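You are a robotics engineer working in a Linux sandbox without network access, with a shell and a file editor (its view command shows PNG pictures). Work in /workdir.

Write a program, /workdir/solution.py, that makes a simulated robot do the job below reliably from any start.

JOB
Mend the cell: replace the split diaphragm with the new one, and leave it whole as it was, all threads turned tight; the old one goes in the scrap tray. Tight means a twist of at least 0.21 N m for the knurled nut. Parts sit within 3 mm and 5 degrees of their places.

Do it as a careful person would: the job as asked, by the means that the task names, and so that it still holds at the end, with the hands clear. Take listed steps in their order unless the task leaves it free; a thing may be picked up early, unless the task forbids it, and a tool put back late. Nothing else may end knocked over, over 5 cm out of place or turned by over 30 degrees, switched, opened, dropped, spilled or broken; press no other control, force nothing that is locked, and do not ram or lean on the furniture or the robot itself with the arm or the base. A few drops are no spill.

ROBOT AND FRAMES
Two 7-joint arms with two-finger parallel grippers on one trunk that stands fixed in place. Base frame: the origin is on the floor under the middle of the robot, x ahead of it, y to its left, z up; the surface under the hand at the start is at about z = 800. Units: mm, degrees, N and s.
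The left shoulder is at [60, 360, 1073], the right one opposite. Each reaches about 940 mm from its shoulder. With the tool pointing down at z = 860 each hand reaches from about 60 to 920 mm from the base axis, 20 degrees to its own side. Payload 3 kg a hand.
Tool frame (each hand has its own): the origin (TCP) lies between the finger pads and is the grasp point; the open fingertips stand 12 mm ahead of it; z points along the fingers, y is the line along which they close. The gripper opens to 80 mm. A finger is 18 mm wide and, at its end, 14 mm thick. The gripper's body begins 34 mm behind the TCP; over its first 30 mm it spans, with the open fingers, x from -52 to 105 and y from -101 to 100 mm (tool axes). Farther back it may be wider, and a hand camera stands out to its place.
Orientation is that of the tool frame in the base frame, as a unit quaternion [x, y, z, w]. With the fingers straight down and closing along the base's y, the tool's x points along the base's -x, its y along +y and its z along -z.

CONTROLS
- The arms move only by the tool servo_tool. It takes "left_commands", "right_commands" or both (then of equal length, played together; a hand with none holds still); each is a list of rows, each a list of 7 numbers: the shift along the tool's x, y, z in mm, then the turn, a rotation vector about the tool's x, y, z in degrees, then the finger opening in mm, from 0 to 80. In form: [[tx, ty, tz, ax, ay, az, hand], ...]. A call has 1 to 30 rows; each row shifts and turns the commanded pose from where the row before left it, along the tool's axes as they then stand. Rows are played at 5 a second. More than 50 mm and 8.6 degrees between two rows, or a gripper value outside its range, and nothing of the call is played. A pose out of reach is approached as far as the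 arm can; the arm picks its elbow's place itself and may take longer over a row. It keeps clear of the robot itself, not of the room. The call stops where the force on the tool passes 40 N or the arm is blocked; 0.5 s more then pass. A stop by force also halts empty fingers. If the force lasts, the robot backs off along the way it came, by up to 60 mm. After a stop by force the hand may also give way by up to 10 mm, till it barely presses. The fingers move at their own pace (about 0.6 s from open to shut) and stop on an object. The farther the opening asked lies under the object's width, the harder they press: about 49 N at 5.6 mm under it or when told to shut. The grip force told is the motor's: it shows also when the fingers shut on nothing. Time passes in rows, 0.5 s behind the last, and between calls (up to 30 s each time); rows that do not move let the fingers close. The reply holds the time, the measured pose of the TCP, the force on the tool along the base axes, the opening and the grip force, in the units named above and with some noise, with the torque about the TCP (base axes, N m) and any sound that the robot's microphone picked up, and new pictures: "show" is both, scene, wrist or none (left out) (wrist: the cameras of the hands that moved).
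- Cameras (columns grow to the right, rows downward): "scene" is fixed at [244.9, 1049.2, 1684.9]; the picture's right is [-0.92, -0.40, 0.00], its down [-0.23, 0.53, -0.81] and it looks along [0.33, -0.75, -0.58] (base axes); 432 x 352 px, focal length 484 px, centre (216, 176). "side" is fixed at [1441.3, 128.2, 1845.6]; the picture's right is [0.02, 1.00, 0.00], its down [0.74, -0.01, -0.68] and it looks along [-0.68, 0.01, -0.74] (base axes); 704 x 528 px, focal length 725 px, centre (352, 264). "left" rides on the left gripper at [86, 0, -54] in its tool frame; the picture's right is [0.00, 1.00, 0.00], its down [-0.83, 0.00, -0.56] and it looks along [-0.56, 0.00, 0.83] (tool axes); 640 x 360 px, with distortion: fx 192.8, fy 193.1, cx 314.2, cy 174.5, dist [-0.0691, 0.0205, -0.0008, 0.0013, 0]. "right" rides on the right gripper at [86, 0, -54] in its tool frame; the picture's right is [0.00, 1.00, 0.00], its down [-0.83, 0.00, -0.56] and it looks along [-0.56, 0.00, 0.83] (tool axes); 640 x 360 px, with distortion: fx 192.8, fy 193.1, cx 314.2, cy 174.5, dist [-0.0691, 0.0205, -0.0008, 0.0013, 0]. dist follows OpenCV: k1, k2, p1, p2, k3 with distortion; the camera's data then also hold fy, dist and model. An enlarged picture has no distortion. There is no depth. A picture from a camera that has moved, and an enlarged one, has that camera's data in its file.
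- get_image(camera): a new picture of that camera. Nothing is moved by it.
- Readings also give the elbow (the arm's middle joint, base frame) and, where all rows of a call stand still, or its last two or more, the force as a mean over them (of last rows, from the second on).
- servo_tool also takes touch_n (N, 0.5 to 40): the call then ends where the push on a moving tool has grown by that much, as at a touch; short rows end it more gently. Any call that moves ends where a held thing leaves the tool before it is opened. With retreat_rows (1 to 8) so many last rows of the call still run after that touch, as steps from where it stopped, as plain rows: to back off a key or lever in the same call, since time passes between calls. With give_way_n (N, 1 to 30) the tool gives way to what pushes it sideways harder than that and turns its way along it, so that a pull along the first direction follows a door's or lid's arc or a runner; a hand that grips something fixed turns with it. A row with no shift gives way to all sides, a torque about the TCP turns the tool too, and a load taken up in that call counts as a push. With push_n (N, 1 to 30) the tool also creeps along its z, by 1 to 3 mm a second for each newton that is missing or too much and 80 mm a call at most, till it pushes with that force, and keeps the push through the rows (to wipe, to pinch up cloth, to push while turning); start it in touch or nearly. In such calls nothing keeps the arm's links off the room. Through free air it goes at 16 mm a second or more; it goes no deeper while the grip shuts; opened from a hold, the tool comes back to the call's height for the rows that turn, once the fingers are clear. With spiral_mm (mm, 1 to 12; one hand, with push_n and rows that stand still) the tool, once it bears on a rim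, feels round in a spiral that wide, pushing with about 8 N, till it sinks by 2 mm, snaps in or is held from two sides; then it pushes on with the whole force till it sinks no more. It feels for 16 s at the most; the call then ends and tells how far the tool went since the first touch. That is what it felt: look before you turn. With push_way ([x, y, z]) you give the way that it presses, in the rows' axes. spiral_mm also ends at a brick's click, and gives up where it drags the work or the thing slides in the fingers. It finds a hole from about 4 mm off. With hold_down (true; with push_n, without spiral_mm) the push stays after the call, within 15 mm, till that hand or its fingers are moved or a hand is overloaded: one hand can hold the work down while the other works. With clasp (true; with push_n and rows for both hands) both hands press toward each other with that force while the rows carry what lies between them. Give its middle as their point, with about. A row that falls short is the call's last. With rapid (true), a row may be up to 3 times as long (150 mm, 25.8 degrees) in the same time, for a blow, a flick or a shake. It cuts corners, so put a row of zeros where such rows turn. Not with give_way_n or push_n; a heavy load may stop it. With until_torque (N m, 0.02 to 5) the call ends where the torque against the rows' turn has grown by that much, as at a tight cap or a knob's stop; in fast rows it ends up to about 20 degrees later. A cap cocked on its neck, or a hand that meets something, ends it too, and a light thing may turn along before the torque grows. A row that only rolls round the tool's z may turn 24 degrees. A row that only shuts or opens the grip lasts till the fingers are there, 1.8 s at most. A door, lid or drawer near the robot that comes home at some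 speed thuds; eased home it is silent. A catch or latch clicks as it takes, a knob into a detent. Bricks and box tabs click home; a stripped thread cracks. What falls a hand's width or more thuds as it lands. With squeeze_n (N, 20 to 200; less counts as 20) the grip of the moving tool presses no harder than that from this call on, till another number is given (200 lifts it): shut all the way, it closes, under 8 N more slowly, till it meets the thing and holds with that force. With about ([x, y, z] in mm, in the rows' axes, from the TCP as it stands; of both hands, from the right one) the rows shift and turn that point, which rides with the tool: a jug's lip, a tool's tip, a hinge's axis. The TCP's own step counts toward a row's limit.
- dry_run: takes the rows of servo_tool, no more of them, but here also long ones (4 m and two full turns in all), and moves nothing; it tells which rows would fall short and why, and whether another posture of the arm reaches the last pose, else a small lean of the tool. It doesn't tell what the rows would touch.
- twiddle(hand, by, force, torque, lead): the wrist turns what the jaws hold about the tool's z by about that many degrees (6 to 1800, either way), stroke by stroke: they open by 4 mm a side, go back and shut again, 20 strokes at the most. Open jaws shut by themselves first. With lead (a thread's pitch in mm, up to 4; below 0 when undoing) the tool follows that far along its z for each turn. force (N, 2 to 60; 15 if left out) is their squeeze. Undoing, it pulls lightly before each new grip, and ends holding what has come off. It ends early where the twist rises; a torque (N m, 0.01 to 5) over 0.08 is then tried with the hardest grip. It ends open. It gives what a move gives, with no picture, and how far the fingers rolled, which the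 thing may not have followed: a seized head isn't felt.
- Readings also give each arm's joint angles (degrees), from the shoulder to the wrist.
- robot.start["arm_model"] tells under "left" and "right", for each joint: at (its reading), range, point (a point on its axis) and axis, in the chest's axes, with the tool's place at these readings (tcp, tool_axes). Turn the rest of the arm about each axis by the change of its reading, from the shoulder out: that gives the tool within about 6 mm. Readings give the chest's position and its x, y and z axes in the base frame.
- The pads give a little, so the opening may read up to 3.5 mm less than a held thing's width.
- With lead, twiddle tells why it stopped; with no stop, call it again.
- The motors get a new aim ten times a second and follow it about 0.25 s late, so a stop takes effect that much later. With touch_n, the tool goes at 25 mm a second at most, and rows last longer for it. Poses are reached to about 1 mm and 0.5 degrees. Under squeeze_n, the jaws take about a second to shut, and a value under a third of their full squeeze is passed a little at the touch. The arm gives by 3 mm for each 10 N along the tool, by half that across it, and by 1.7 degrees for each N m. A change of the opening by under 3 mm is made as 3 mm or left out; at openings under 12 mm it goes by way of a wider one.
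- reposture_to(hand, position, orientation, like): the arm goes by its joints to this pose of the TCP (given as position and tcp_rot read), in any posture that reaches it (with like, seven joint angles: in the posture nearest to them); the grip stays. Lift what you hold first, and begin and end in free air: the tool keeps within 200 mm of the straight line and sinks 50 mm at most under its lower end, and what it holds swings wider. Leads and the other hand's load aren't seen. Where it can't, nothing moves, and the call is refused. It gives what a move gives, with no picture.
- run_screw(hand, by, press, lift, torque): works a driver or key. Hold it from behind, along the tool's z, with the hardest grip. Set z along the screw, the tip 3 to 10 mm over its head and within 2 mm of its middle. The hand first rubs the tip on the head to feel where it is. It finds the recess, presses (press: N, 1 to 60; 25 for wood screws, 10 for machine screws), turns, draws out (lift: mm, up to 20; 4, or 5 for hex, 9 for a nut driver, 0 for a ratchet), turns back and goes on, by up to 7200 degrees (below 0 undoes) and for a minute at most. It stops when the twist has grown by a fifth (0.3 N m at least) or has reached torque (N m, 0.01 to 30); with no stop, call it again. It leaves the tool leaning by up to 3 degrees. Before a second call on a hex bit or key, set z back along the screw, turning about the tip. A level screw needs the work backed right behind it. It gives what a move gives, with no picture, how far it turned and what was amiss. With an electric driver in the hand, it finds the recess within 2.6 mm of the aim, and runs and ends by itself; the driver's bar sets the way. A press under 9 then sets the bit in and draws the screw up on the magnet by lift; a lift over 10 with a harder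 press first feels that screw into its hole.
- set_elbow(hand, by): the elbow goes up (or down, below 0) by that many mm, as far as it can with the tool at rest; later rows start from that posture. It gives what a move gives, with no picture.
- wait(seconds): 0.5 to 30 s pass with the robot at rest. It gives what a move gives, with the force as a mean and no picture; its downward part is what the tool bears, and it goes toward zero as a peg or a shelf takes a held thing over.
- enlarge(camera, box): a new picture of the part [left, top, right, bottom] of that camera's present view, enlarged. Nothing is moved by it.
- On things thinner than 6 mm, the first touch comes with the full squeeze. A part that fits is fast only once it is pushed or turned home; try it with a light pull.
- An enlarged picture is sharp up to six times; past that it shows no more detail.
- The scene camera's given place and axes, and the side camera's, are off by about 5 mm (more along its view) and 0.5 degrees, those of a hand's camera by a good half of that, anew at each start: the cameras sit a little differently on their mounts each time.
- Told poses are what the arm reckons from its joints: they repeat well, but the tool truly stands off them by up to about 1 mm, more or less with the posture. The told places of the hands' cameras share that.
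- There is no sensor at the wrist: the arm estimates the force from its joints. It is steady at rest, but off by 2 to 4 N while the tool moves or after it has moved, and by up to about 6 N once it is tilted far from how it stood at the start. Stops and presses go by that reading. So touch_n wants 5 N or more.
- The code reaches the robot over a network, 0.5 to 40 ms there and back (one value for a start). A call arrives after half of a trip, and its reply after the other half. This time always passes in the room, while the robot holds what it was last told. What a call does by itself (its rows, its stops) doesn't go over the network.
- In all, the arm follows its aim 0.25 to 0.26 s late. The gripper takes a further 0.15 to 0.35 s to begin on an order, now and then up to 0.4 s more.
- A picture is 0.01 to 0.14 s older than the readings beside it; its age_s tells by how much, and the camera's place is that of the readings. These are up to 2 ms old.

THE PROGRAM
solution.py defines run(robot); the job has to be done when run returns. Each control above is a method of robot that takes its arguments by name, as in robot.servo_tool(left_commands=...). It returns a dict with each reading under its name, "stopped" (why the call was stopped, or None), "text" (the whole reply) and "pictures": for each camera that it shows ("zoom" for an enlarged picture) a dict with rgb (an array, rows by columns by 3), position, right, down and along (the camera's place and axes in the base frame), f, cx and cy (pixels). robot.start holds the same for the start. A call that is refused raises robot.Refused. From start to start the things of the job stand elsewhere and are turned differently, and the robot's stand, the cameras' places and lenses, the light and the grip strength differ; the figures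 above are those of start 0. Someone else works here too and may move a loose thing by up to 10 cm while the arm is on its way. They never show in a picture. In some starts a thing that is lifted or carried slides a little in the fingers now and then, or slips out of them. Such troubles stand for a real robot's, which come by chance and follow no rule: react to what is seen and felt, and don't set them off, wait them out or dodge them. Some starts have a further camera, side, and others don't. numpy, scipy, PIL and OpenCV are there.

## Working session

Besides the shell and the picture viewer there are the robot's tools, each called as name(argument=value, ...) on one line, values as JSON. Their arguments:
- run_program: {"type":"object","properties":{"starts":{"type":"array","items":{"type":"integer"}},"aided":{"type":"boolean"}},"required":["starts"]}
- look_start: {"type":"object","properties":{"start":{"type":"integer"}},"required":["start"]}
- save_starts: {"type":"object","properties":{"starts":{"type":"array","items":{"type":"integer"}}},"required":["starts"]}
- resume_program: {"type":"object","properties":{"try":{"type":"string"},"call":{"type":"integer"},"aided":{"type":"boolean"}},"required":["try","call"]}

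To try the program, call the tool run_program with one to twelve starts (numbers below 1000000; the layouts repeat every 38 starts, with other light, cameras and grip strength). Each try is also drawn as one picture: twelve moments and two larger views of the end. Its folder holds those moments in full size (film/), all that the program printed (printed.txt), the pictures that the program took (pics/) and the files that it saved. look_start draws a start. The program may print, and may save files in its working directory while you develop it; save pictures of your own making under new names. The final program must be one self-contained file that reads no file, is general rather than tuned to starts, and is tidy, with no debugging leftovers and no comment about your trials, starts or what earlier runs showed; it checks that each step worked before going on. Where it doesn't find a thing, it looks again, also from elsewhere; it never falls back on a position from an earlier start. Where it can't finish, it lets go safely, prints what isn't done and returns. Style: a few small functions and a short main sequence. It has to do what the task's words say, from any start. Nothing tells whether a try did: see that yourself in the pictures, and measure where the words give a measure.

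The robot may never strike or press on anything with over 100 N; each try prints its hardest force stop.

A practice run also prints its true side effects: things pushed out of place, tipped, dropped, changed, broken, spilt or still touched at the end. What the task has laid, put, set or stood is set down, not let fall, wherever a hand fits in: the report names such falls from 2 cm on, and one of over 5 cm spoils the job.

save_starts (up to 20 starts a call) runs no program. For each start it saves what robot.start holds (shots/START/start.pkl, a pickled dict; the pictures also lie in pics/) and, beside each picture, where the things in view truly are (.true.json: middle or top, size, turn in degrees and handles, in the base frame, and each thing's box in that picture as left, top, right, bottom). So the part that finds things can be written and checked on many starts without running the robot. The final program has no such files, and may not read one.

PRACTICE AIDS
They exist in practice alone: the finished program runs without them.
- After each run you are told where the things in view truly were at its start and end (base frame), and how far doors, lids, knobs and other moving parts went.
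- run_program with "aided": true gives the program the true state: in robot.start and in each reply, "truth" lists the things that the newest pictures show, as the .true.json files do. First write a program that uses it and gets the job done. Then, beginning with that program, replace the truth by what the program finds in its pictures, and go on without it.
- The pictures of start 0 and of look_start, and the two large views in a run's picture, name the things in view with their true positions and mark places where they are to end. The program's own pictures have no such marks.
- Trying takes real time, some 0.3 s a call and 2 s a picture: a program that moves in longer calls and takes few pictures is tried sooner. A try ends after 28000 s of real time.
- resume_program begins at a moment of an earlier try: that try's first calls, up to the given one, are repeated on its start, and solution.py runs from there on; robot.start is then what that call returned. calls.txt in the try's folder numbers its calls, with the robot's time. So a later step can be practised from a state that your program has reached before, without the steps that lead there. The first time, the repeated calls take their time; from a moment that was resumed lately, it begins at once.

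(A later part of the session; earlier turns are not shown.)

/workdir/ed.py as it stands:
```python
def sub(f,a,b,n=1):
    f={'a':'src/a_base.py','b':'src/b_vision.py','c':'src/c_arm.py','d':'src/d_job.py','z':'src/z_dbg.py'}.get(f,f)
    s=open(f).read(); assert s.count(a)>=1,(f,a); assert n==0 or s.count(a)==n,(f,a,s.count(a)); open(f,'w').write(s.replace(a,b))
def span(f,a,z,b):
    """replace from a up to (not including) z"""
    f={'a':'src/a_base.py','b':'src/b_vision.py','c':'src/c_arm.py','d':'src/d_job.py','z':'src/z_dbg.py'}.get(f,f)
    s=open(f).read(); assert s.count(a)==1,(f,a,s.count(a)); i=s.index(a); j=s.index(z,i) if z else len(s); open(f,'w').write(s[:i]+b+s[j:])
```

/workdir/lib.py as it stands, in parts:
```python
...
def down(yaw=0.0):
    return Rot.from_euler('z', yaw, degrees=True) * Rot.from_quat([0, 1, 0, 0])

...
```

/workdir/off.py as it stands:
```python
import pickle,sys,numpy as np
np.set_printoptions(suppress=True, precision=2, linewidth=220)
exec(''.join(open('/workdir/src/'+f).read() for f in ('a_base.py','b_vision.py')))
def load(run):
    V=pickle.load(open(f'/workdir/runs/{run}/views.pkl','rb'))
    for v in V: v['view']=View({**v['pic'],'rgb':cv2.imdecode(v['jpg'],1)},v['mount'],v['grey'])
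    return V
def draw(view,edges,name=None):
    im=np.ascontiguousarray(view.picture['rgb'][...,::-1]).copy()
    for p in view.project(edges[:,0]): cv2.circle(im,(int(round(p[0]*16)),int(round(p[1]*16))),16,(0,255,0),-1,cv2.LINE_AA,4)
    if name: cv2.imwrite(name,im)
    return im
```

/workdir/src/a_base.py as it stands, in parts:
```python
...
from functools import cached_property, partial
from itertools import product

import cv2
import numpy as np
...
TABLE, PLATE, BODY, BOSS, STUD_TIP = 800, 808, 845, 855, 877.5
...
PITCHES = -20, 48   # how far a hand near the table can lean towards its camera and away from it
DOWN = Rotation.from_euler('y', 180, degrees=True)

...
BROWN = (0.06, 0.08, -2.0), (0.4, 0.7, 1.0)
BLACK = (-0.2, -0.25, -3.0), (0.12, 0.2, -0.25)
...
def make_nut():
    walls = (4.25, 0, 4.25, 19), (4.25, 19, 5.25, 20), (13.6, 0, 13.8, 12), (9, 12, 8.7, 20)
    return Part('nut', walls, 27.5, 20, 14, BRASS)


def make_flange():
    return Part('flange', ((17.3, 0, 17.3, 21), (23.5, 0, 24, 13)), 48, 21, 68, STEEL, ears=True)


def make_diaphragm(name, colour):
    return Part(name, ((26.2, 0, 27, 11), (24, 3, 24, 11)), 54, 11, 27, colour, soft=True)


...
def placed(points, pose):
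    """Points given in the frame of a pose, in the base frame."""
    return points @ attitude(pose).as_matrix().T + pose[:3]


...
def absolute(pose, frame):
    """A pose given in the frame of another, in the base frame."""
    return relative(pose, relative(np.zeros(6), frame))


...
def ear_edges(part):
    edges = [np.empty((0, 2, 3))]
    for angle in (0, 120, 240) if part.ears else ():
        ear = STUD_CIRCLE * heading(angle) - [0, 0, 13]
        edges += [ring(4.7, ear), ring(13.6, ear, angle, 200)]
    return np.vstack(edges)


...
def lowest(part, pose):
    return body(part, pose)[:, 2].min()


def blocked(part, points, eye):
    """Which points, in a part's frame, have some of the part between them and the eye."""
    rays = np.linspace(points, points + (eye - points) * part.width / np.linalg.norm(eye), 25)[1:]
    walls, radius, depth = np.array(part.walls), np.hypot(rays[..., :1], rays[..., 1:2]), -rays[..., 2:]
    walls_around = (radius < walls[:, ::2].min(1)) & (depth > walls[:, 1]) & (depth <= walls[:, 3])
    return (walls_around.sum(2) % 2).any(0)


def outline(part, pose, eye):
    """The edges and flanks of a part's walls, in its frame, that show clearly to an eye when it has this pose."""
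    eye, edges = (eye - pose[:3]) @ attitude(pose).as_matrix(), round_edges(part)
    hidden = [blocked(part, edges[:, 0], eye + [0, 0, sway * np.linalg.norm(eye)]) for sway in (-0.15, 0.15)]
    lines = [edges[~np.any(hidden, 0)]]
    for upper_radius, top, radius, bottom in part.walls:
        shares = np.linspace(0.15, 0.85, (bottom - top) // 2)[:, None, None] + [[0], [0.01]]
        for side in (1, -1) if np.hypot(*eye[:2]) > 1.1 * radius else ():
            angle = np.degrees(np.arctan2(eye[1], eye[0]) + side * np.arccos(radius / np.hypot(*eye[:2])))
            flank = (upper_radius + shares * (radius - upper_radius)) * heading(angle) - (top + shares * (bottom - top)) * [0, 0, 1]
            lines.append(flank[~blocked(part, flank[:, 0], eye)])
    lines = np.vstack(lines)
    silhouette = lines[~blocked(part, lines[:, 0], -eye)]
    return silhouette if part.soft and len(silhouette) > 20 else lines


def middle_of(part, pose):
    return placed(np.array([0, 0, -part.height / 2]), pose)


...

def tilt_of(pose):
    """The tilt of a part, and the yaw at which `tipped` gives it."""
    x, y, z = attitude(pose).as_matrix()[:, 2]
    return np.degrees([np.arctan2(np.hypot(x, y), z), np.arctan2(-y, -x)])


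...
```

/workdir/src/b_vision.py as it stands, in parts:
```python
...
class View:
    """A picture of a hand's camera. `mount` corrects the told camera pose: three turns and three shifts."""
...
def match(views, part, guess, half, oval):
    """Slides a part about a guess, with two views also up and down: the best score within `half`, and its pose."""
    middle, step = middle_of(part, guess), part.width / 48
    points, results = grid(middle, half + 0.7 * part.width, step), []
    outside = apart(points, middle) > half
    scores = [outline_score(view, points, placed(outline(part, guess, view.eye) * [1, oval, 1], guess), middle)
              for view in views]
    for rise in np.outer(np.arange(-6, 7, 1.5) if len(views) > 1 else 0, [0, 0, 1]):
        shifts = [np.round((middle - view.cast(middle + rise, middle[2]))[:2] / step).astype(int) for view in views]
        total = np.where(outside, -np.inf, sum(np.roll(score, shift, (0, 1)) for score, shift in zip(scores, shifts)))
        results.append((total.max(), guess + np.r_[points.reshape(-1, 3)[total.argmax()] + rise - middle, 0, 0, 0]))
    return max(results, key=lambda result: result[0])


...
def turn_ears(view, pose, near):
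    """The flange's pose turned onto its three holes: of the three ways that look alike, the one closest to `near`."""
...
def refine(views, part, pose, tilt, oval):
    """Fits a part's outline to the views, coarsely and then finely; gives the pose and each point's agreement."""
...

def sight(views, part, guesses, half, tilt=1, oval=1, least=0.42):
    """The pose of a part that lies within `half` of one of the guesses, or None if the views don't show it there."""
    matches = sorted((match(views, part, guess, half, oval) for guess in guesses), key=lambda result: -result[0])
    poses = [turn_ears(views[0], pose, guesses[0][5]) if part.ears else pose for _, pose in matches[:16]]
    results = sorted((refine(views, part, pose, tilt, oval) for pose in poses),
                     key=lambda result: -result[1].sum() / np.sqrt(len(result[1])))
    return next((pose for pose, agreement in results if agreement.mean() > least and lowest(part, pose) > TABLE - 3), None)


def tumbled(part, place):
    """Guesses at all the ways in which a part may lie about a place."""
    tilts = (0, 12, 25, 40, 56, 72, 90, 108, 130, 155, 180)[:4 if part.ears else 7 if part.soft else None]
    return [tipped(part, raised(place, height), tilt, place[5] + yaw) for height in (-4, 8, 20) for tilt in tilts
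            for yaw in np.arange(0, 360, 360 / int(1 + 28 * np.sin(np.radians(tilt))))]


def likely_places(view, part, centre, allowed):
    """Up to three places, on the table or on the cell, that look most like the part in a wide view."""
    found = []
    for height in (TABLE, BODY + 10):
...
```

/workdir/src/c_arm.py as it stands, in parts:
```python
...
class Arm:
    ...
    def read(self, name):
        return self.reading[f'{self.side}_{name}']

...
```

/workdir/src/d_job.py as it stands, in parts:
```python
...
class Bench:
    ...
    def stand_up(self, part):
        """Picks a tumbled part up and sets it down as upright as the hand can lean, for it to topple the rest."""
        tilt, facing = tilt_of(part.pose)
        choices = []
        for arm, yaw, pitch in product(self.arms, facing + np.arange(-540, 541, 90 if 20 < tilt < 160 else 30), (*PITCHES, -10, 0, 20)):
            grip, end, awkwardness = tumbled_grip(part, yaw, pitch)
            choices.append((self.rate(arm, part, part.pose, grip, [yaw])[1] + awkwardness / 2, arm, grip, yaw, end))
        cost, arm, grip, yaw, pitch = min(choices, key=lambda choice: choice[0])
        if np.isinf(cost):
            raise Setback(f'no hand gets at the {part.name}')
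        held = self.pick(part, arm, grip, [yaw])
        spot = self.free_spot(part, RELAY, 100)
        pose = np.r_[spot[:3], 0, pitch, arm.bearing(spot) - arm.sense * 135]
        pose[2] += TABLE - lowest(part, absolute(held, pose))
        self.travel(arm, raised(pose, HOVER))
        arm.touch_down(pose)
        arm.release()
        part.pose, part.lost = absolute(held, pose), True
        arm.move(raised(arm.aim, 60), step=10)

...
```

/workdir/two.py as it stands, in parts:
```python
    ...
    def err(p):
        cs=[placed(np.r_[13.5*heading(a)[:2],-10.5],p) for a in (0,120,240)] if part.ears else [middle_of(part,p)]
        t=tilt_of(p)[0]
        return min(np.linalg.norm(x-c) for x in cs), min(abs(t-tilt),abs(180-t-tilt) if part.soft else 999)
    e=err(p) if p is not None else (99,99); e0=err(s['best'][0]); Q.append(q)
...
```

```bash
cd /workdir && cat > one.py <<'E'
# python3 one.py name i...: details of a two-view sighting
exec(open('/workdir/off.py').read())
def mk(name): return {'nut':make_nut(),'flange':make_flange()}.get(name) or make_diaphragm(name,BLACK if 'new' in name else BROWN)
S=[s for s in pickle.load(open('/tmp/two.pkl','rb')) if s['truth'] is not None and sys.argv[1] in s['name']]
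ims=[]
for i in map(int,sys.argv[2:]):
    s=S[i]; part=mk(s['name']); print(s['run'],s['ns'],s['truth']['centre'],s['truth']['tilt'],s['place'])
    views=[View({**v['pic'],'rgb':cv2.imdecode(v['jpg'],1)},v['mount'],v['grey']) for v in s['views']]
    G=tumbled(part,s['place']); M=sorted((match(views,part,g,22,1) for g in G),key=lambda r:-r[0])
    good=[k for k,(sc,p) in enumerate(M) if abs(tilt_of(p)[0]-s['truth']['tilt'])<9][:3]
    for k in [0,1]+good:
        sc,p=M[k]; q,a=refine(views,part,turn_ears(views[0],p,G[0][5]) if part.ears else p,8,1)
        print('  ',k,'%.1f'%sc,middle_of(part,p),tilt_of(p).round(),'->',middle_of(part,q),tilt_of(q).round(),'%.2f'%a.mean())
        if k==good[0]: ims.append(np.hstack([cv2.resize(draw(v,placed(np.vstack([outline(part,q,v.eye),ear_edges(part)]),q)),(640,360)) for v in views]))
cv2.imwrite('/tmp/m.png',np.vstack(ims))
E
python3 one.py flange 4 9 10
```

```text
022_start7 [292, 294] [621.0, 350.0, 810.0] 0 [602.47 345.14 810.5    0.     0.    16.03]
   0 17.0 [609.47 345.14 800.5 ] [ 12. 136.] -> [607.87 345.46 802.67] [  8. 140.] 0.51
   1 16.6 [608.47 345.14 802.  ] [  12. -164.] -> [608.94 346.57 805.65] [  10. -165.] 0.56
   4 16.0 [607.47 346.14 800.5 ] [   0. -180.] -> [609.29 346.68 797.73] [ 4. 28.] 0.47
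   27 13.7 [607.47 346.14 812.5 ] [   0. -180.] -> [608.73 346.45 810.97] [   0. -177.] 0.82
   83 9.3 [605.47 351.14 824.5 ] [   0. -180.] -> [605.25 351.66 825.01] [   0. -133.] 0.22
023_start20 [222, 224] [761.0, 234.0, 869.0] 0 [745.68 229.39 865.5    0.     0.     2.54]
   0 17.8 [749.68 233.39 855.5 ] [ 12. 123.] -> [748.47 234.03 858.96] [ 10. 130.] 0.43
   1 17.5 [746.68 233.39 864.5 ] [  12. -177.] -> [748.47 233.7  863.59] [   9. -177.] 0.55
   5 16.6 [750.68 237.39 855.5 ] [   0. -180.] -> [751.1  236.08 853.52] [   2. -120.] 0.35
   24 15.2 [747.68 233.39 869.  ] [   0. -180.] -> [748.46 233.57 868.62] [ 0. 42.] 0.75
   94 9.6 [743.68 234.39 879.5 ] [   0. -180.] -> [742.3  235.03 880.31] [   1. -118.] 0.26
023_start3 [253, 255] [598.0, 276.0, 810.0] 0 [579.05 276.06 810.5    0.     0.    -6.69]
   0 15.9 [584.05 276.06 805.  ] [ 12. 173.] -> [585.79 276.87 804.91] [ 10. 172.] 0.57
   1 15.3 [585.05 276.06 802.  ] [ 12. 113.] -> [586.34 277.57 801.52] [  8. 118.] 0.54
   13 14.3 [584.05 277.06 800.5 ] [  0. 180.] -> [584.73 277.3  800.47] [  1. -82.] 0.41
   36 12.4 [584.05 277.06 812.5 ] [  0. 180.] -> [585.59 276.82 810.16] [ 0. 42.] 0.80
   90 8.6 [572.05 279.06 824.5 ] [  0. 180.] -> [570.69 279.71 826.93] [  2. 119.] 0.19
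```

View /tmp/m.png

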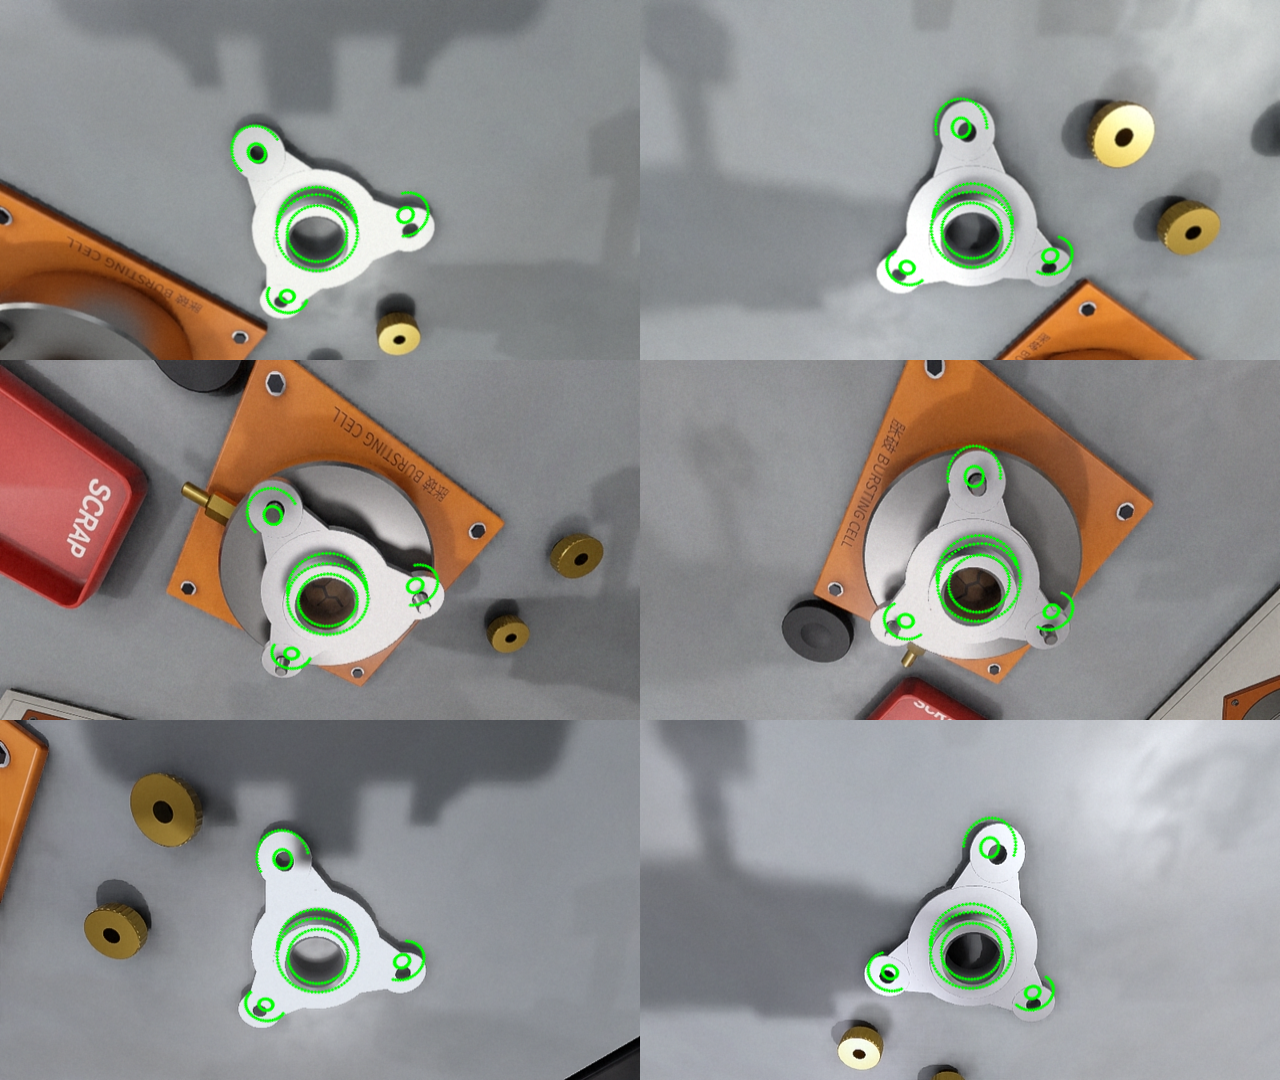

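```bash
cd /workdir && cat > /tmp/e.py <<'E'
from ed import *
span('b', "    poses = [turn_ears(views[0]", "    results = sorted((refine", '''    poses = [pose for _, pose in matches if lowest(part, pose) > TABLE - part.radius / 4][:32]
    poses = [turn_ears(views[0], pose, guesses[0][5]) if part.ears else pose for pose in poses]
''')
E
PYTHONPATH=. python3 /tmp/e.py; export OMP_NUM_THREADS=1 OPENBLAS_NUM_THREADS=1; timeout 200 python3 -u two.py pos flange; timeout 370 python3 -u two.py pos dia
```

```text
20 bad 0 time 4.0 [0.75 0.76 0.82 0.83 0.85 0.86]
16 020_start89 [34, 36] new diaphragm [828. -98. 805.] 0 err 2.8 4 q 0.94  was 2.9 4 q 0.95
56 023_start37 [307, 309] split diaphragm [ 660. -106.  827.] 90 err 2.8 3 q 0.77  was 1.4 0 q 0.78
58 023_start37 [374, 376] split diaphragm [ 402. -112.  805.] 180 err 13.7 21 q 0.65  was 5.5 7 q 0.84
59 023_start9 [35, 37] new diaphragm [ 784. -139.  805.] 0 err 1.4 7 q 0.79  was 2.1 2 q 0.78
60 bad 4 time 5.6 [0.65 0.81 0.93 0.95 0.97 0.98]
```

```bash
cd /workdir && export OMP_NUM_THREADS=1 OPENBLAS_NUM_THREADS=1; timeout 575 python3 -u two.py pos nut
```

```text
6 019_start5 [163, 166] nut [438. -10. 810.] 0 err 0.6 5 q 0.79  was 0.4 0 q 0.77
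22 022_start0 [210, 212] nut [700. 109. 876.] 0 err 0.7 7 q 0.76  was 16.0 25 q 0.43
90 022_start8 [277, 280] nut [615. 158. 876.] 0 err 2.6 18 q 0.55  was 0.8 8 q 0.68
98 022_start8 [640, 643] nut [615. 158. 876.] 0 err 2.3 18 q 0.54  was 1.0 6 q 0.59
107 022_start8 [944, 946] nut [615. 158. 876.] 0 err 3.3 22 q 0.55  was 1.9 6 q 0.59
```

```bash
cd /workdir && export OMP_NUM_THREADS=1 OPENBLAS_NUM_THREADS=1; python3 one.py dia 58; cp /tmp/m.png /tmp/m1.png; python3 - <<'E'
import pickle
S=[s for s in pickle.load(open('/tmp/two.pkl','rb')) if s['truth'] is not None and 'nut' in s['name']]
print([(i,s['run'],s['ns'],round(s['best'][1],2)) for i,s in enumerate(S) if s['run'].startswith('023')])
E
python3 one.py nut 90 22; python3 -c "
import cv2,numpy as np
cv2.imwrite('/tmp/m.png',np.vstack([cv2.imread('/tmp/m1.png'),cv2.imread('/tmp/m.png')]))"
```

```text
023_start37 [374, 376] [402.0, -112.0, 805.0] 180 [ 400.94 -112.52  805.5     0.      0.    154.96]
   0 15.1 [ 402.07 -110.27  801.5 ] [ 40. -45.] -> [ 402.49 -109.77  800.43] [ 45. -52.] 0.82
[(108, '023_start1', [82, 84], np.float32(0.7)), (109, '023_start17', [168, 170], np.float32(0.89)), (110, '023_start17', [187, 189], np.float32(0.88)), (111, '023_start20', [80, 82], np.float32(0.6)), (112, '023_start20', [169, 171], np.float32(0.9)), (113, '023_start20', [320, 323], np.float32(0.9)), (114, '023_start27', [126, 128], np.float32(0.92)), (115, '023_start27', [173, 175], np.float32(0.77)), (116, '023_start27', [460, 462], np.float32(0.8)), (117, '023_start27', [485, 487], np.float32(0.91)), (118, '023_start29', [80, 82], np.float32(0.89)), (119, '023_start29', [127, 129], np.float32(0.77)), (120, '023_start29', [174, 176], np.float32(0.27)), (121, '023_start29', [283, 285], np.float32(0.31)), (122, '023_start29',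 [394, 396], np.float32(0.33)), (123, '023_start29', [506, 508], np.float32(0.77)), (124, '023_start29', [674, 676], np.float32(0.78)), (125, '023_start29', [693, 695], np.float32(0.81)), (126, '023_start29', [735, 738], np.float32(0.7)), (127, '023_start29', [760, 763], np.float32(0.89)), (128, '023_start29', [841, 844], np.float32(0.88)), (129, '023_start3', [80, 82], np.float32(0.77)), (130, '023_start34', [124, 126], np.float32(0.88)), (131, '023_start34', [394, 397], np.float32(0.91)), (132, '023_start34', [475, 477], np.float32(0.77)), (133, '023_start34', [500, 502], np.float32(0.91)), (134, '023_start9', [538, 540], np.float32(0.81)), (135, '023_start9', [562, 564], np.float32(0.78)), (136, '023_start9', [585, 587], np.float32(0.92)), (137, '023_start9', [605, 607], np.float32(0.81)), (138, '023_start9', [629, 631], np.float32(0.75)), (139, '023_start9', [653, 656], np.float32(0.91))]
022_start8 [277, 280] [615.0, 158.0, 876.0] 0 [637.08 167.7  865.     0.     0.     0.09]
   0 12.5 [617.03 159.1  876.  ] [25. 30.] -> [617.06 159.41 876.87] [21. 31.] 0.54
   1 11.4 [617.6  157.96 876.  ] [25.  0.] -> [617.62 158.32 876.01] [18.  8.] 0.55
   9 10.2 [617.03 159.1  867.  ] [   0. -180.] -> [615.68 159.11 868.43] [  2. 146.] 0.38
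   18 9.3 [617.03 159.1  862.5 ] [   0. -180.] -> [616.33 159.25 865.25] [   2. -141.] 0.29
   194 6.0 [616.46 160.25 880.5 ] [   0. -180.] -> [616.84 159.67 878.07] [ 2. 70.] 0.20
022_start0 [210, 212] [700.0, 109.0, 876.0] 0 [723.4  102.01 865.     0.     0.     8.38]
   0 10.9 [701.63 104.31 877.5 ] [ 40. -52.] -> [701.94 103.81 876.81] [ 35. -64.] 0.41
   1 10.2 [701.63 100.87 865.5 ] [ 25. -52.] -> [702.34 100.44 864.71] [ 25. -56.] 0.43
   76 7.1 [705.64 114.62 855.  ] [   0. -180.] -> [706.23 114.42 854.22] [ 2. 27.] 0.19
   195 5.4 [701.63 102.01 868.5 ] [   0. -180.] -> [702.02 102.01 866.86] [  3. 103.] 0.17
   334 4.5 [737.72  87.12 885.  ] [   0. -180.] -> [736.98  86.61 885.67] [   4. -141.] 0.17Traceback (most recent call last):
  File "/workdir/one.py", line 14, in <module>
    if k==good[0]: ims.append(np.hstack([cv2.resize(draw(v,placed(np.vstack([outline(part,q,v.eye),ear_edges(part)]),q)),(640,360)) for v in views]))
          ~~~~^^^
IndexError: list index out of range
```

View /tmp/m.png

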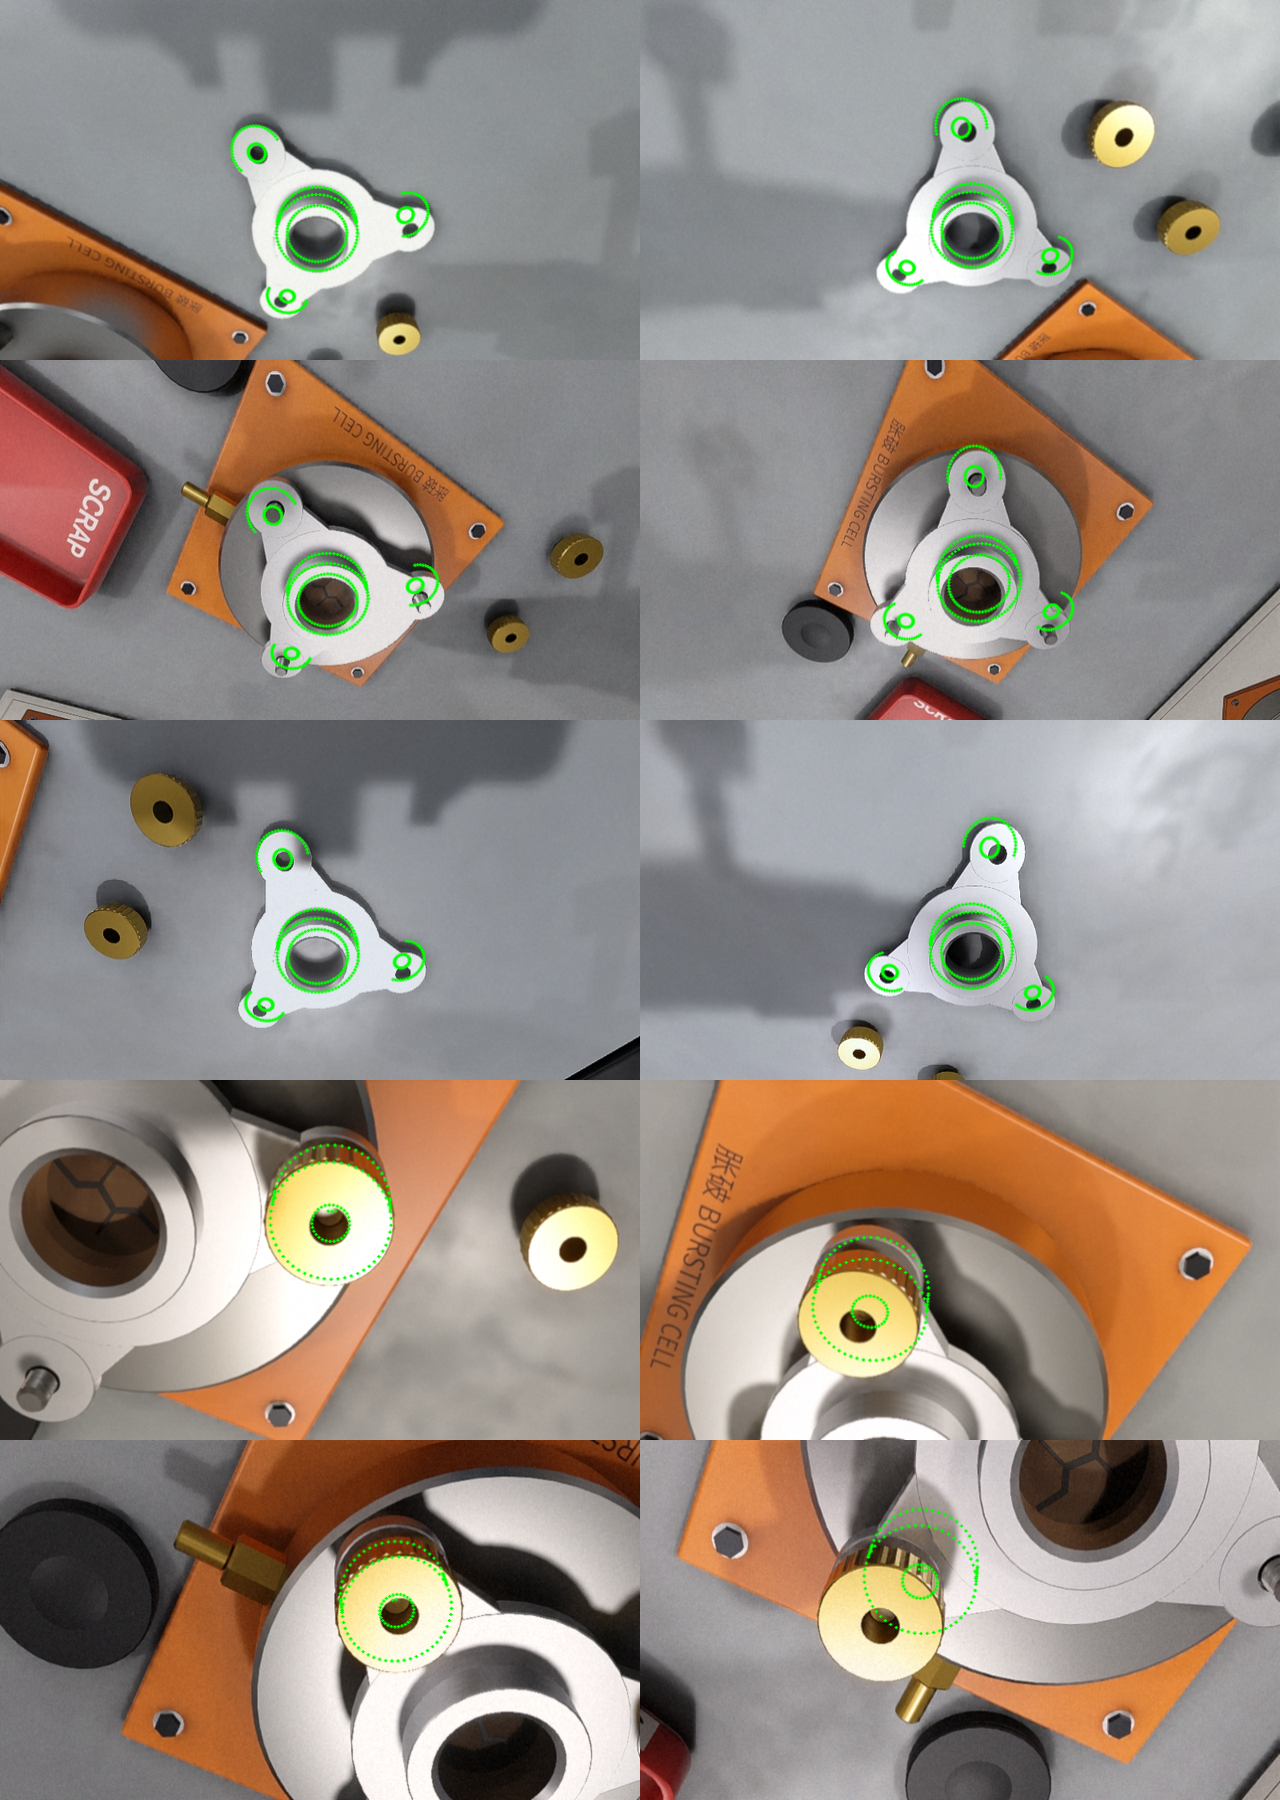

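```bash
cd /workdir && export OMP_NUM_THREADS=1 OPENBLAS_NUM_THREADS=1; sed -i "s/if abs(tilt_of(p)\[0\]-s\['truth'\]\['tilt'\])<9\]/if min(abs(tilt_of(p)[0]-s['truth']['tilt']),abs(180-tilt_of(p)[0]-s['truth']['tilt'])+99*(not part.soft))<9]/" one.py; python3 - <<'E'
import pickle
S=[s for s in pickle.load(open('/tmp/two.pkl','rb')) if s['truth'] is not None and 'dia' in s['name']]
print([(i,s['run'],s['truth']['tilt']) for i,s in enumerate(S) if s['truth']['tilt']>3])
E
python3 one.py dia 58 27 38
```

```text
[(22, '022_start12', 168), (23, '022_start12', 180), (24, '022_start12', 141), (25, '022_start12', 180), (26, '022_start12', 144), (27, '022_start12', 180), (37, '023_start10', 180), (38, '023_start10', 180), (46, '023_start27', 180), (47, '023_start27', 180), (56, '023_start37', 90), (57, '023_start37', 90), (58, '023_start37', 180)]
023_start37 [374, 376] [402.0, -112.0, 805.0] 180 [ 400.94 -112.52  805.5     0.      0.    154.96]
   0 15.1 [ 402.07 -110.27  801.5 ] [ 40. -45.] -> [ 402.49 -109.77  800.43] [ 45. -52.] 0.82
   1 15.0 [ 402.07 -113.65  806.  ] [12. 95.] -> [ 402.1  -114.59  804.27] [14. 94.] 0.73
   4 14.9 [ 403.19 -112.52  801.5 ] [   0. -180.] -> [ 404.31 -112.5   800.32] [  8. 152.] 0.84
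   36 13.7 [ 400.94 -110.27  807.5 ] [   0. -180.] -> [ 402.63 -111.73  806.11] [  8. 121.] 0.81
   127 9.6 [ 403.19 -103.52  819.5 ] [   0. -180.] -> [ 402.01 -103.    818.47] [  2. -67.] 0.49
022_start12 [495, 498] [295.0, -122.0, 805.0] 180 [ 291.5  -121.78  805.5     0.      0.    150.18]
   0 16.6 [ 291.5 -118.4  807.5] [ 25. -30.] -> [ 292.29 -120.29  807.74] [ 22. -29.] 0.78
   1 16.3 [ 294.87 -119.53  806.  ] [  25. -120.] -> [ 294.52 -119.05  808.29] [  25. -119.] 0.77
   5 15.4 [ 293.75 -121.78  803.  ] [   0. -180.] -> [ 294.5  -121.85  806.72] [ 10. 114.] 0.85
   11 15.1 [ 292.62 -119.53  807.5 ] [   0. -180.] -> [ 294.73 -122.35  806.92] [  2. 114.] 0.94
   105 11.2 [ 291.5  -116.15  819.5 ] [   0. -180.] -> [ 291.93 -117.14  817.37] [  6. 114.] 0.49
023_start10 [262, 264] [452.0, 0.0, 805.0] 180 [449.21   0.49 805.5    0.     0.   153.73]
   0 15.7 [450.33  -0.63 801.5 ] [25.  4.] -> [450.3   -1.23 804.27] [27. 22.] 0.78
   1 15.5 [451.46   1.62 803.  ] [ 25. -86.] -> [452.38  -0.26 804.82] [ 13. -86.] 0.89
   4 15.4 [451.46  -0.63 801.5 ] [   0. -180.] -> [452.68  -0.94 803.62] [   5. -111.] 0.89
   16 14.8 [450.33   0.49 807.5 ] [   0. -180.] -> [452.01  -0.02 806.25] [  0. 136.] 0.93
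   141 9.5 [450.33   8.37 819.5 ] [   0. -180.] -> [451.23   7.86 816.91] [  8. -54.] 0.33
```

View /tmp/m.png

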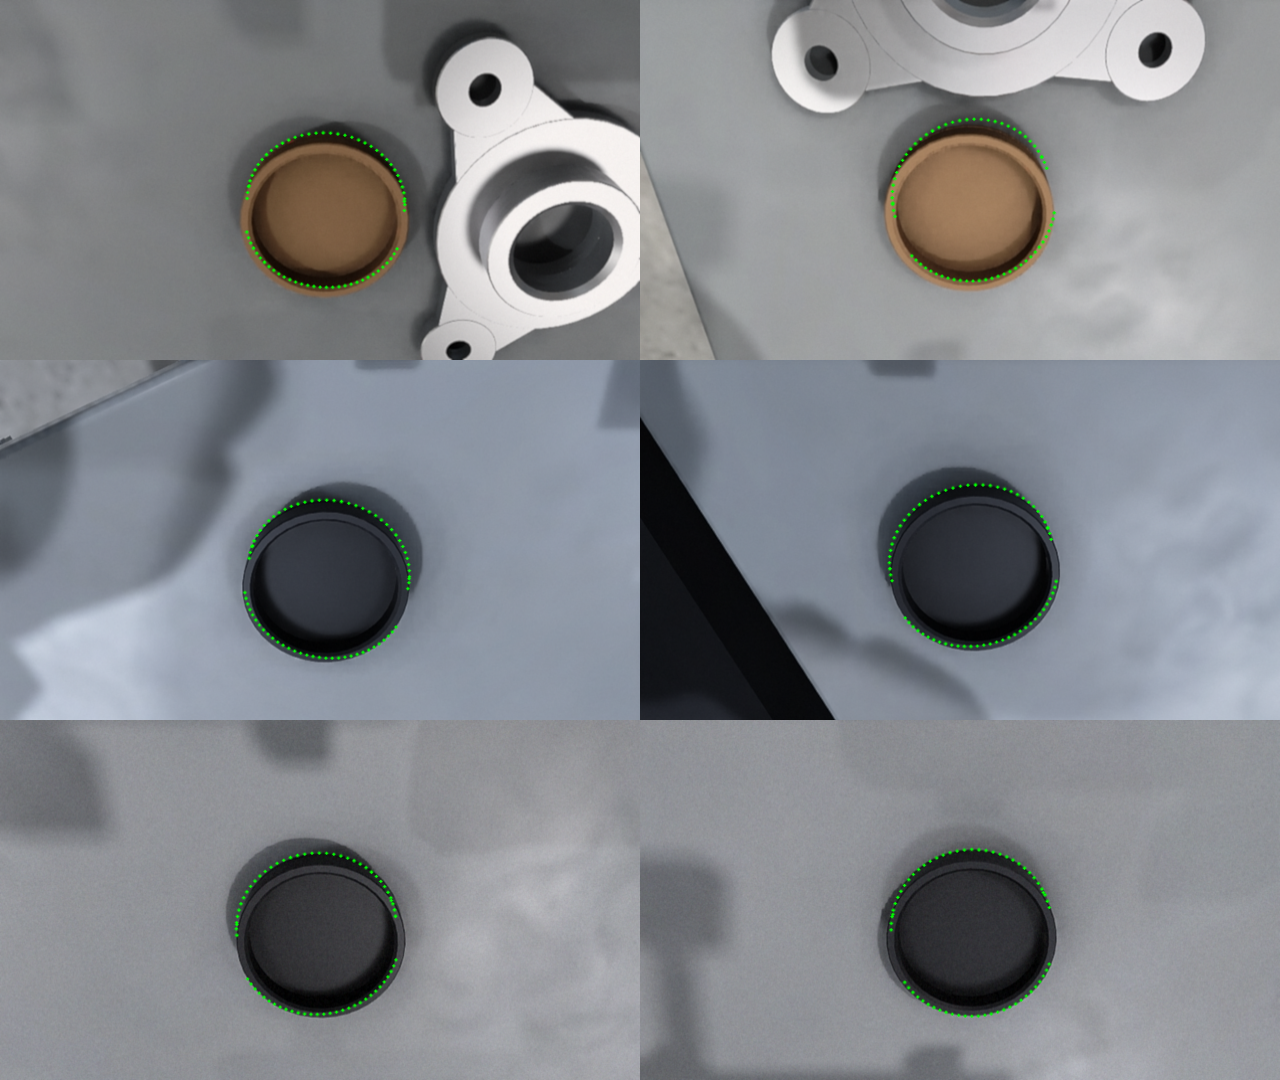

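```bash
cd /workdir && cat > /tmp/e.py <<'E'
from ed import *
sub('a', "    return silhouette if part.soft and len(silhouette) > 20 else lines", "    return silhouette if part.soft and eye[2] > 0 and len(silhouette) > 20 else lines")
sub('b', "130, 155, 180)[:4 if part.ears else 7 if part.soft else None]", "126, 144, 162, 180)[:4 if part.ears else None]")
sub('two.py', "abs(180-t-tilt) if part.soft else 999", "999")
E
PYTHONPATH=. python3 /tmp/e.py; export OMP_NUM_THREADS=1 OPENBLAS_NUM_THREADS=1; timeout 570 python3 -u two.py pos dia
```

```text
16 020_start89 [34, 36] new diaphragm [828. -98. 805.] 0 err 2.8 3 q 0.93  was 2.9 4 q 0.95
23 022_start12 [402, 405] new diaphragm [ 291. -120.  805.] 180 err 4.6 5 q 0.77  was 2.1 178 q 0.96
25 022_start12 [449, 452] new diaphragm [ 291. -119.  805.] 180 err 4.6 14 q 0.67  was 2.1 178 q 0.94
27 022_start12 [495, 498] new diaphragm [ 295. -122.  805.] 180 err 3.9 6 q 0.70  was 2.1 178 q 0.94
37 023_start10 [251, 253] new diaphragm [502.  24. 805.] 180 err 4.0 5 q 0.73  was 1.6 179 q 0.93
38 023_start10 [262, 264] new diaphragm [452.   0. 805.] 180 err 2.9 6 q 0.77  was 1.3 179 q 0.93
41 023_start17 [223, 225] split diaphragm [667.  -6. 809.] 0 err 0.9 178 q 0.44  was 0.5 1 q 0.87
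47 023_start27 [271, 273] new diaphragm [612.  88. 805.] 180 err 4.0 4 q 0.71  was 2.0 178 q 0.93
52 023_start30 [548, 550] split diaphragm [ 668. -244.  809.] 0 err 1.2 175 q 0.46  was 3.2 12 q 0.80
59 023_start9 [35, 37] new diaphragm [ 784. -139.  805.] 0 err 1.4 7 q 0.79  was 2.1 2 q 0.78
60 bad 10 time 6.7 [0.44 0.69 0.87 0.94 0.98 0.98]
```

```bash
cd /workdir && cat > /tmp/e.py <<'E'
from ed import *
span('a', "    silhouette = lines[~blocked", "def middle_of", '''    sharp = ~blocked(part, lines[:, 0], -eye) | (np.hypot(*lines[:, 0, :2].T) < 0.9 * part.radius)
    return lines[sharp] if part.soft and sharp.sum() > 20 else lines


''')
sub('a', "(24, 3, 24, 11)", "(24, 11, 24, 11)")
E
PYTHONPATH=. python3 /tmp/e.py; export OMP_NUM_THREADS=1 OPENBLAS_NUM_THREADS=1; timeout 570 python3 -u two.py pos dia;  python3 one.py dia 58 27 38
```

```text
16 020_start89 [34, 36] new diaphragm [828. -98. 805.] 0 err 2.8 4 q 0.94  was 2.9 4 q 0.95
25 022_start12 [449, 452] new diaphragm [ 291. -119.  805.] 180 err 2.1 178 q 0.94  was 2.1 178 q 0.94
37 023_start10 [251, 253] new diaphragm [502.  24. 805.] 180 err 4.3 6 q 0.73  was 1.6 179 q 0.93
38 023_start10 [262, 264] new diaphragm [452.   0. 805.] 180 err 6.2 17 q 0.73  was 1.3 179 q 0.93
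56 023_start37 [307, 309] split diaphragm [ 660. -106.  827.] 90 err 4.3 1 q 0.62  was 1.4 0 q 0.78
58 023_start37 [374, 376] split diaphragm [ 402. -112.  805.] 180 err 2.7 7 q 0.74  was 5.5 173 q 0.84
59 023_start9 [35, 37] new diaphragm [ 784. -139.  805.] 0 err 1.4 7 q 0.79  was 2.1 2 q 0.78
60 bad 7 time 6.5 [0.62 0.74 0.92 0.95 0.97 0.98]
023_start37 [374, 376] [402.0, -112.0, 805.0] 180 [ 400.94 -112.52  805.5     0.      0.    154.96]
   0 20.0 [ 402.07 -111.4   801.5 ] [180. 155.] -> [ 402.74 -112.29  802.34] [168.  99.] 0.82
   1 19.9 [ 402.07 -111.4   803.  ] [144. 134.] -> [ 402.06 -111.46  802.87] [147. 133.] 0.73
   0 20.0 [ 402.07 -111.4   801.5 ] [180. 155.] -> [ 402.74 -112.29  802.34] [168.  99.] 0.82
   6 19.3 [ 400.94 -110.27  807.5 ] [180. 155.] -> [ 402.78 -111.9   803.33] [168. 117.] 0.82
   67 14.9 [ 403.19 -112.52  801.5 ] [   0. -180.] -> [ 404.31 -112.5   800.32] [  8. 152.] 0.84
022_start12 [495, 498] [295.0, -122.0, 805.0] 180 [ 291.5  -121.78  805.5     0.      0.    150.18]
   0 19.4 [ 293.75 -120.65  807.5 ] [180. 150.] -> [ 294.67 -122.11  805.21] [179. 123.] 0.95
   1 19.3 [ 291.5  -119.53  807.5 ] [ 162. -170.] -> [ 291.76 -121.16  806.71] [158. 165.] 0.73
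   0 19.4 [ 293.75 -120.65  807.5 ] [180. 150.] -> [ 294.67 -122.11  805.21] [179. 123.] 0.95
   2 19.3 [ 291.5  -117.28  798.5 ] [180. 150.] -> [ 292.46 -117.39  799.35] [177. -79.] 0.68
   60 15.4 [ 293.75 -121.78  803.  ] [   0. -180.] -> [ 294.5  -121.85  806.72] [ 10. 114.] 0.85
023_start10 [262, 264] [452.0, 0.0, 805.0] 180 [449.21   0.49 805.5    0.     0.   153.73]
   0 19.6 [450.33   1.62 803.  ] [144. 133.] -> [450.65   2.13 804.77] [148. 132.] 0.69
   1 19.5 [450.33  -1.76 795.5 ] [162. 154.] -> [449.87  -1.95 796.3 ] [159. 111.] 0.61
   3 19.4 [450.33   0.49 801.5 ] [180. 154.] -> [450.8    0.66 802.57] [177. 138.] 0.67
   4 19.4 [449.21   1.62 807.5 ] [180. 154.] -> [449.52   0.67 807.82] [174. 118.] 0.73
   61 15.4 [451.46  -0.63 801.5 ] [   0. -180.] -> [452.68  -0.94 803.62] [   5. -111.] 0.89
```

View /tmp/m.png

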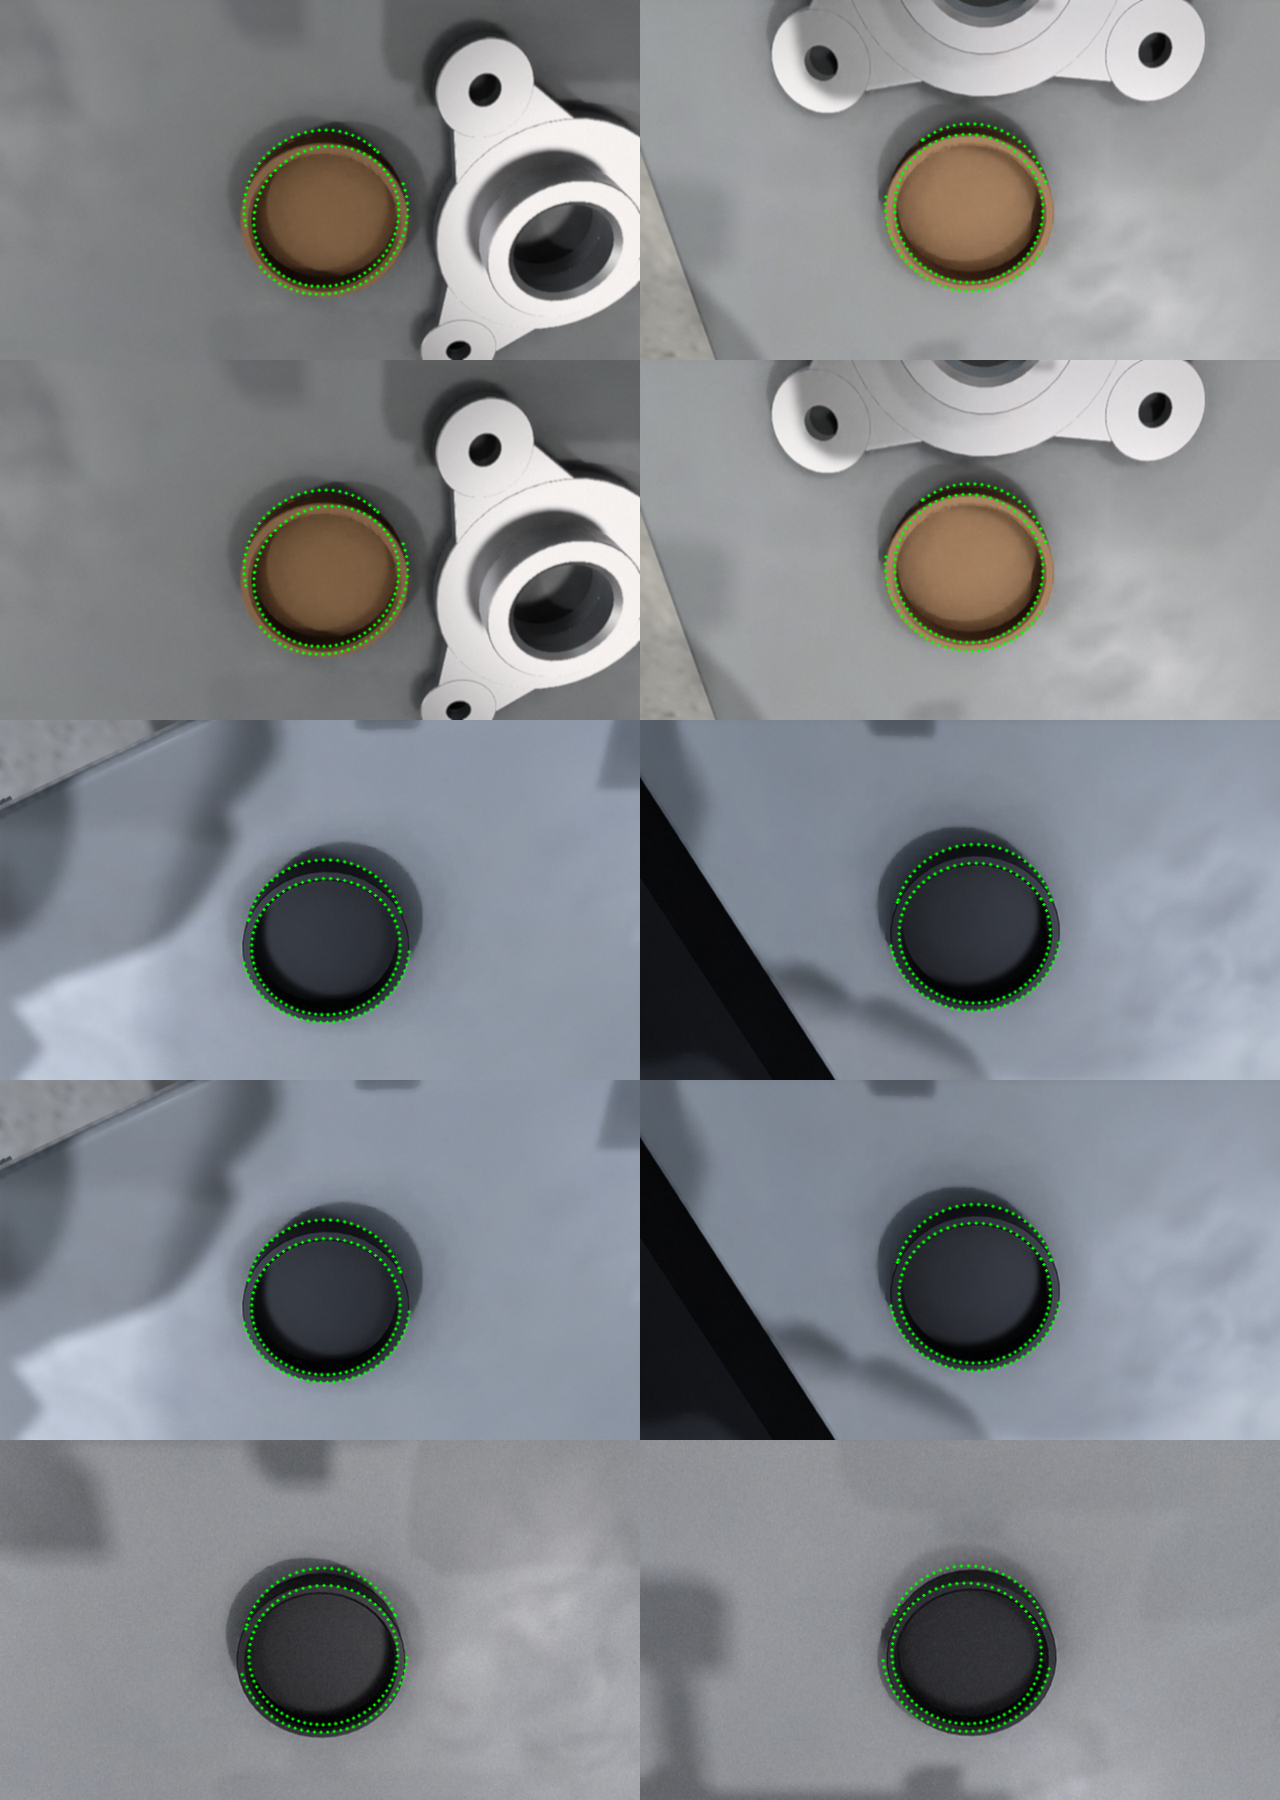

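```bash
cd /workdir && cat > /tmp/e.py <<'E'
from ed import *
span('b', "def sight(", "def tumbled(", '''def sight(views, part, guesses, half, tilt=1, oval=1, least=0.42):
    """The pose of a part that lies within `half` of one of the guesses, or None if the views don't show it there."""
    def judged(pose):
        pose, agreement = refine(views, part, turn_ears(views[0], pose, guesses[0][5]) if part.ears else pose, tilt, oval)
        agreement *= lowest(part, pose) > TABLE - 3
        return agreement.sum() / np.sqrt(len(agreement)), agreement.mean(), pose

    matches = sorted((match(views, part, guess, half, oval) for guess in guesses),
                     key=lambda result: (lowest(part, result[1]) < TABLE - part.radius / 4, -result[0]))
    results = [judged(pose) for _, pose in matches[:32]]
    if len(views) > 1:
        results.append(judged(absolute(overturned(part), max(results, key=FIRST)[2])))
        for jolt in np.random.default_rng(0).normal(0, (1.5, 1.5, 1.5, 4, 4, 0), (32, 6)):
            results.append(judged(max(results, key=FIRST)[2] + jolt))
    _, share, pose = max(results, key=FIRST)
    return pose if share > least else None


''')
sub('a', "def tilt_of(", '''def overturned(part, yaw=0):
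    """The pose, in a part's own frame, of the part turned upside down."""
    return np.array([0, 0, -part.height, 180, 0, yaw], float)


def tilt_of(''')
sub('a', "from itertools import product\n", "from itertools import product\nfrom operator import itemgetter\n")
sub('a', "DOWN = Rot", "FIRST = itemgetter(0)\nDOWN = Rot")
sub('b', "key=lambda result: result[0])", "key=FIRST)", 0)
sub('d', "key=lambda choice: choice[0])", "key=FIRST)", 0)
E
PYTHONPATH=. python3 /tmp/e.py; export OMP_NUM_THREADS=1 OPENBLAS_NUM_THREADS=1; timeout 570 python3 -u two.py pos dia; timeout 200 python3 -u two.py pos flange
```

```text
16 020_start89 [34, 36] new diaphragm [828. -98. 805.] 0 err 2.8 4 q 0.95  was 2.9 4 q 0.95
59 023_start9 [35, 37] new diaphragm [ 784. -139.  805.] 0 err 1.4 7 q 0.80  was 2.1 2 q 0.78
60 bad 2 time 7.9 [0.79 0.85 0.93 0.95 0.97 0.98]
9 023_start20 [222, 224] flange [761. 234. 869.] 0 err 5.5 180 q 0.75  was 7.4 8 q 0.56
20 bad 1 time 4.9 [0.75 0.76 0.82 0.83 0.85 0.86]
```

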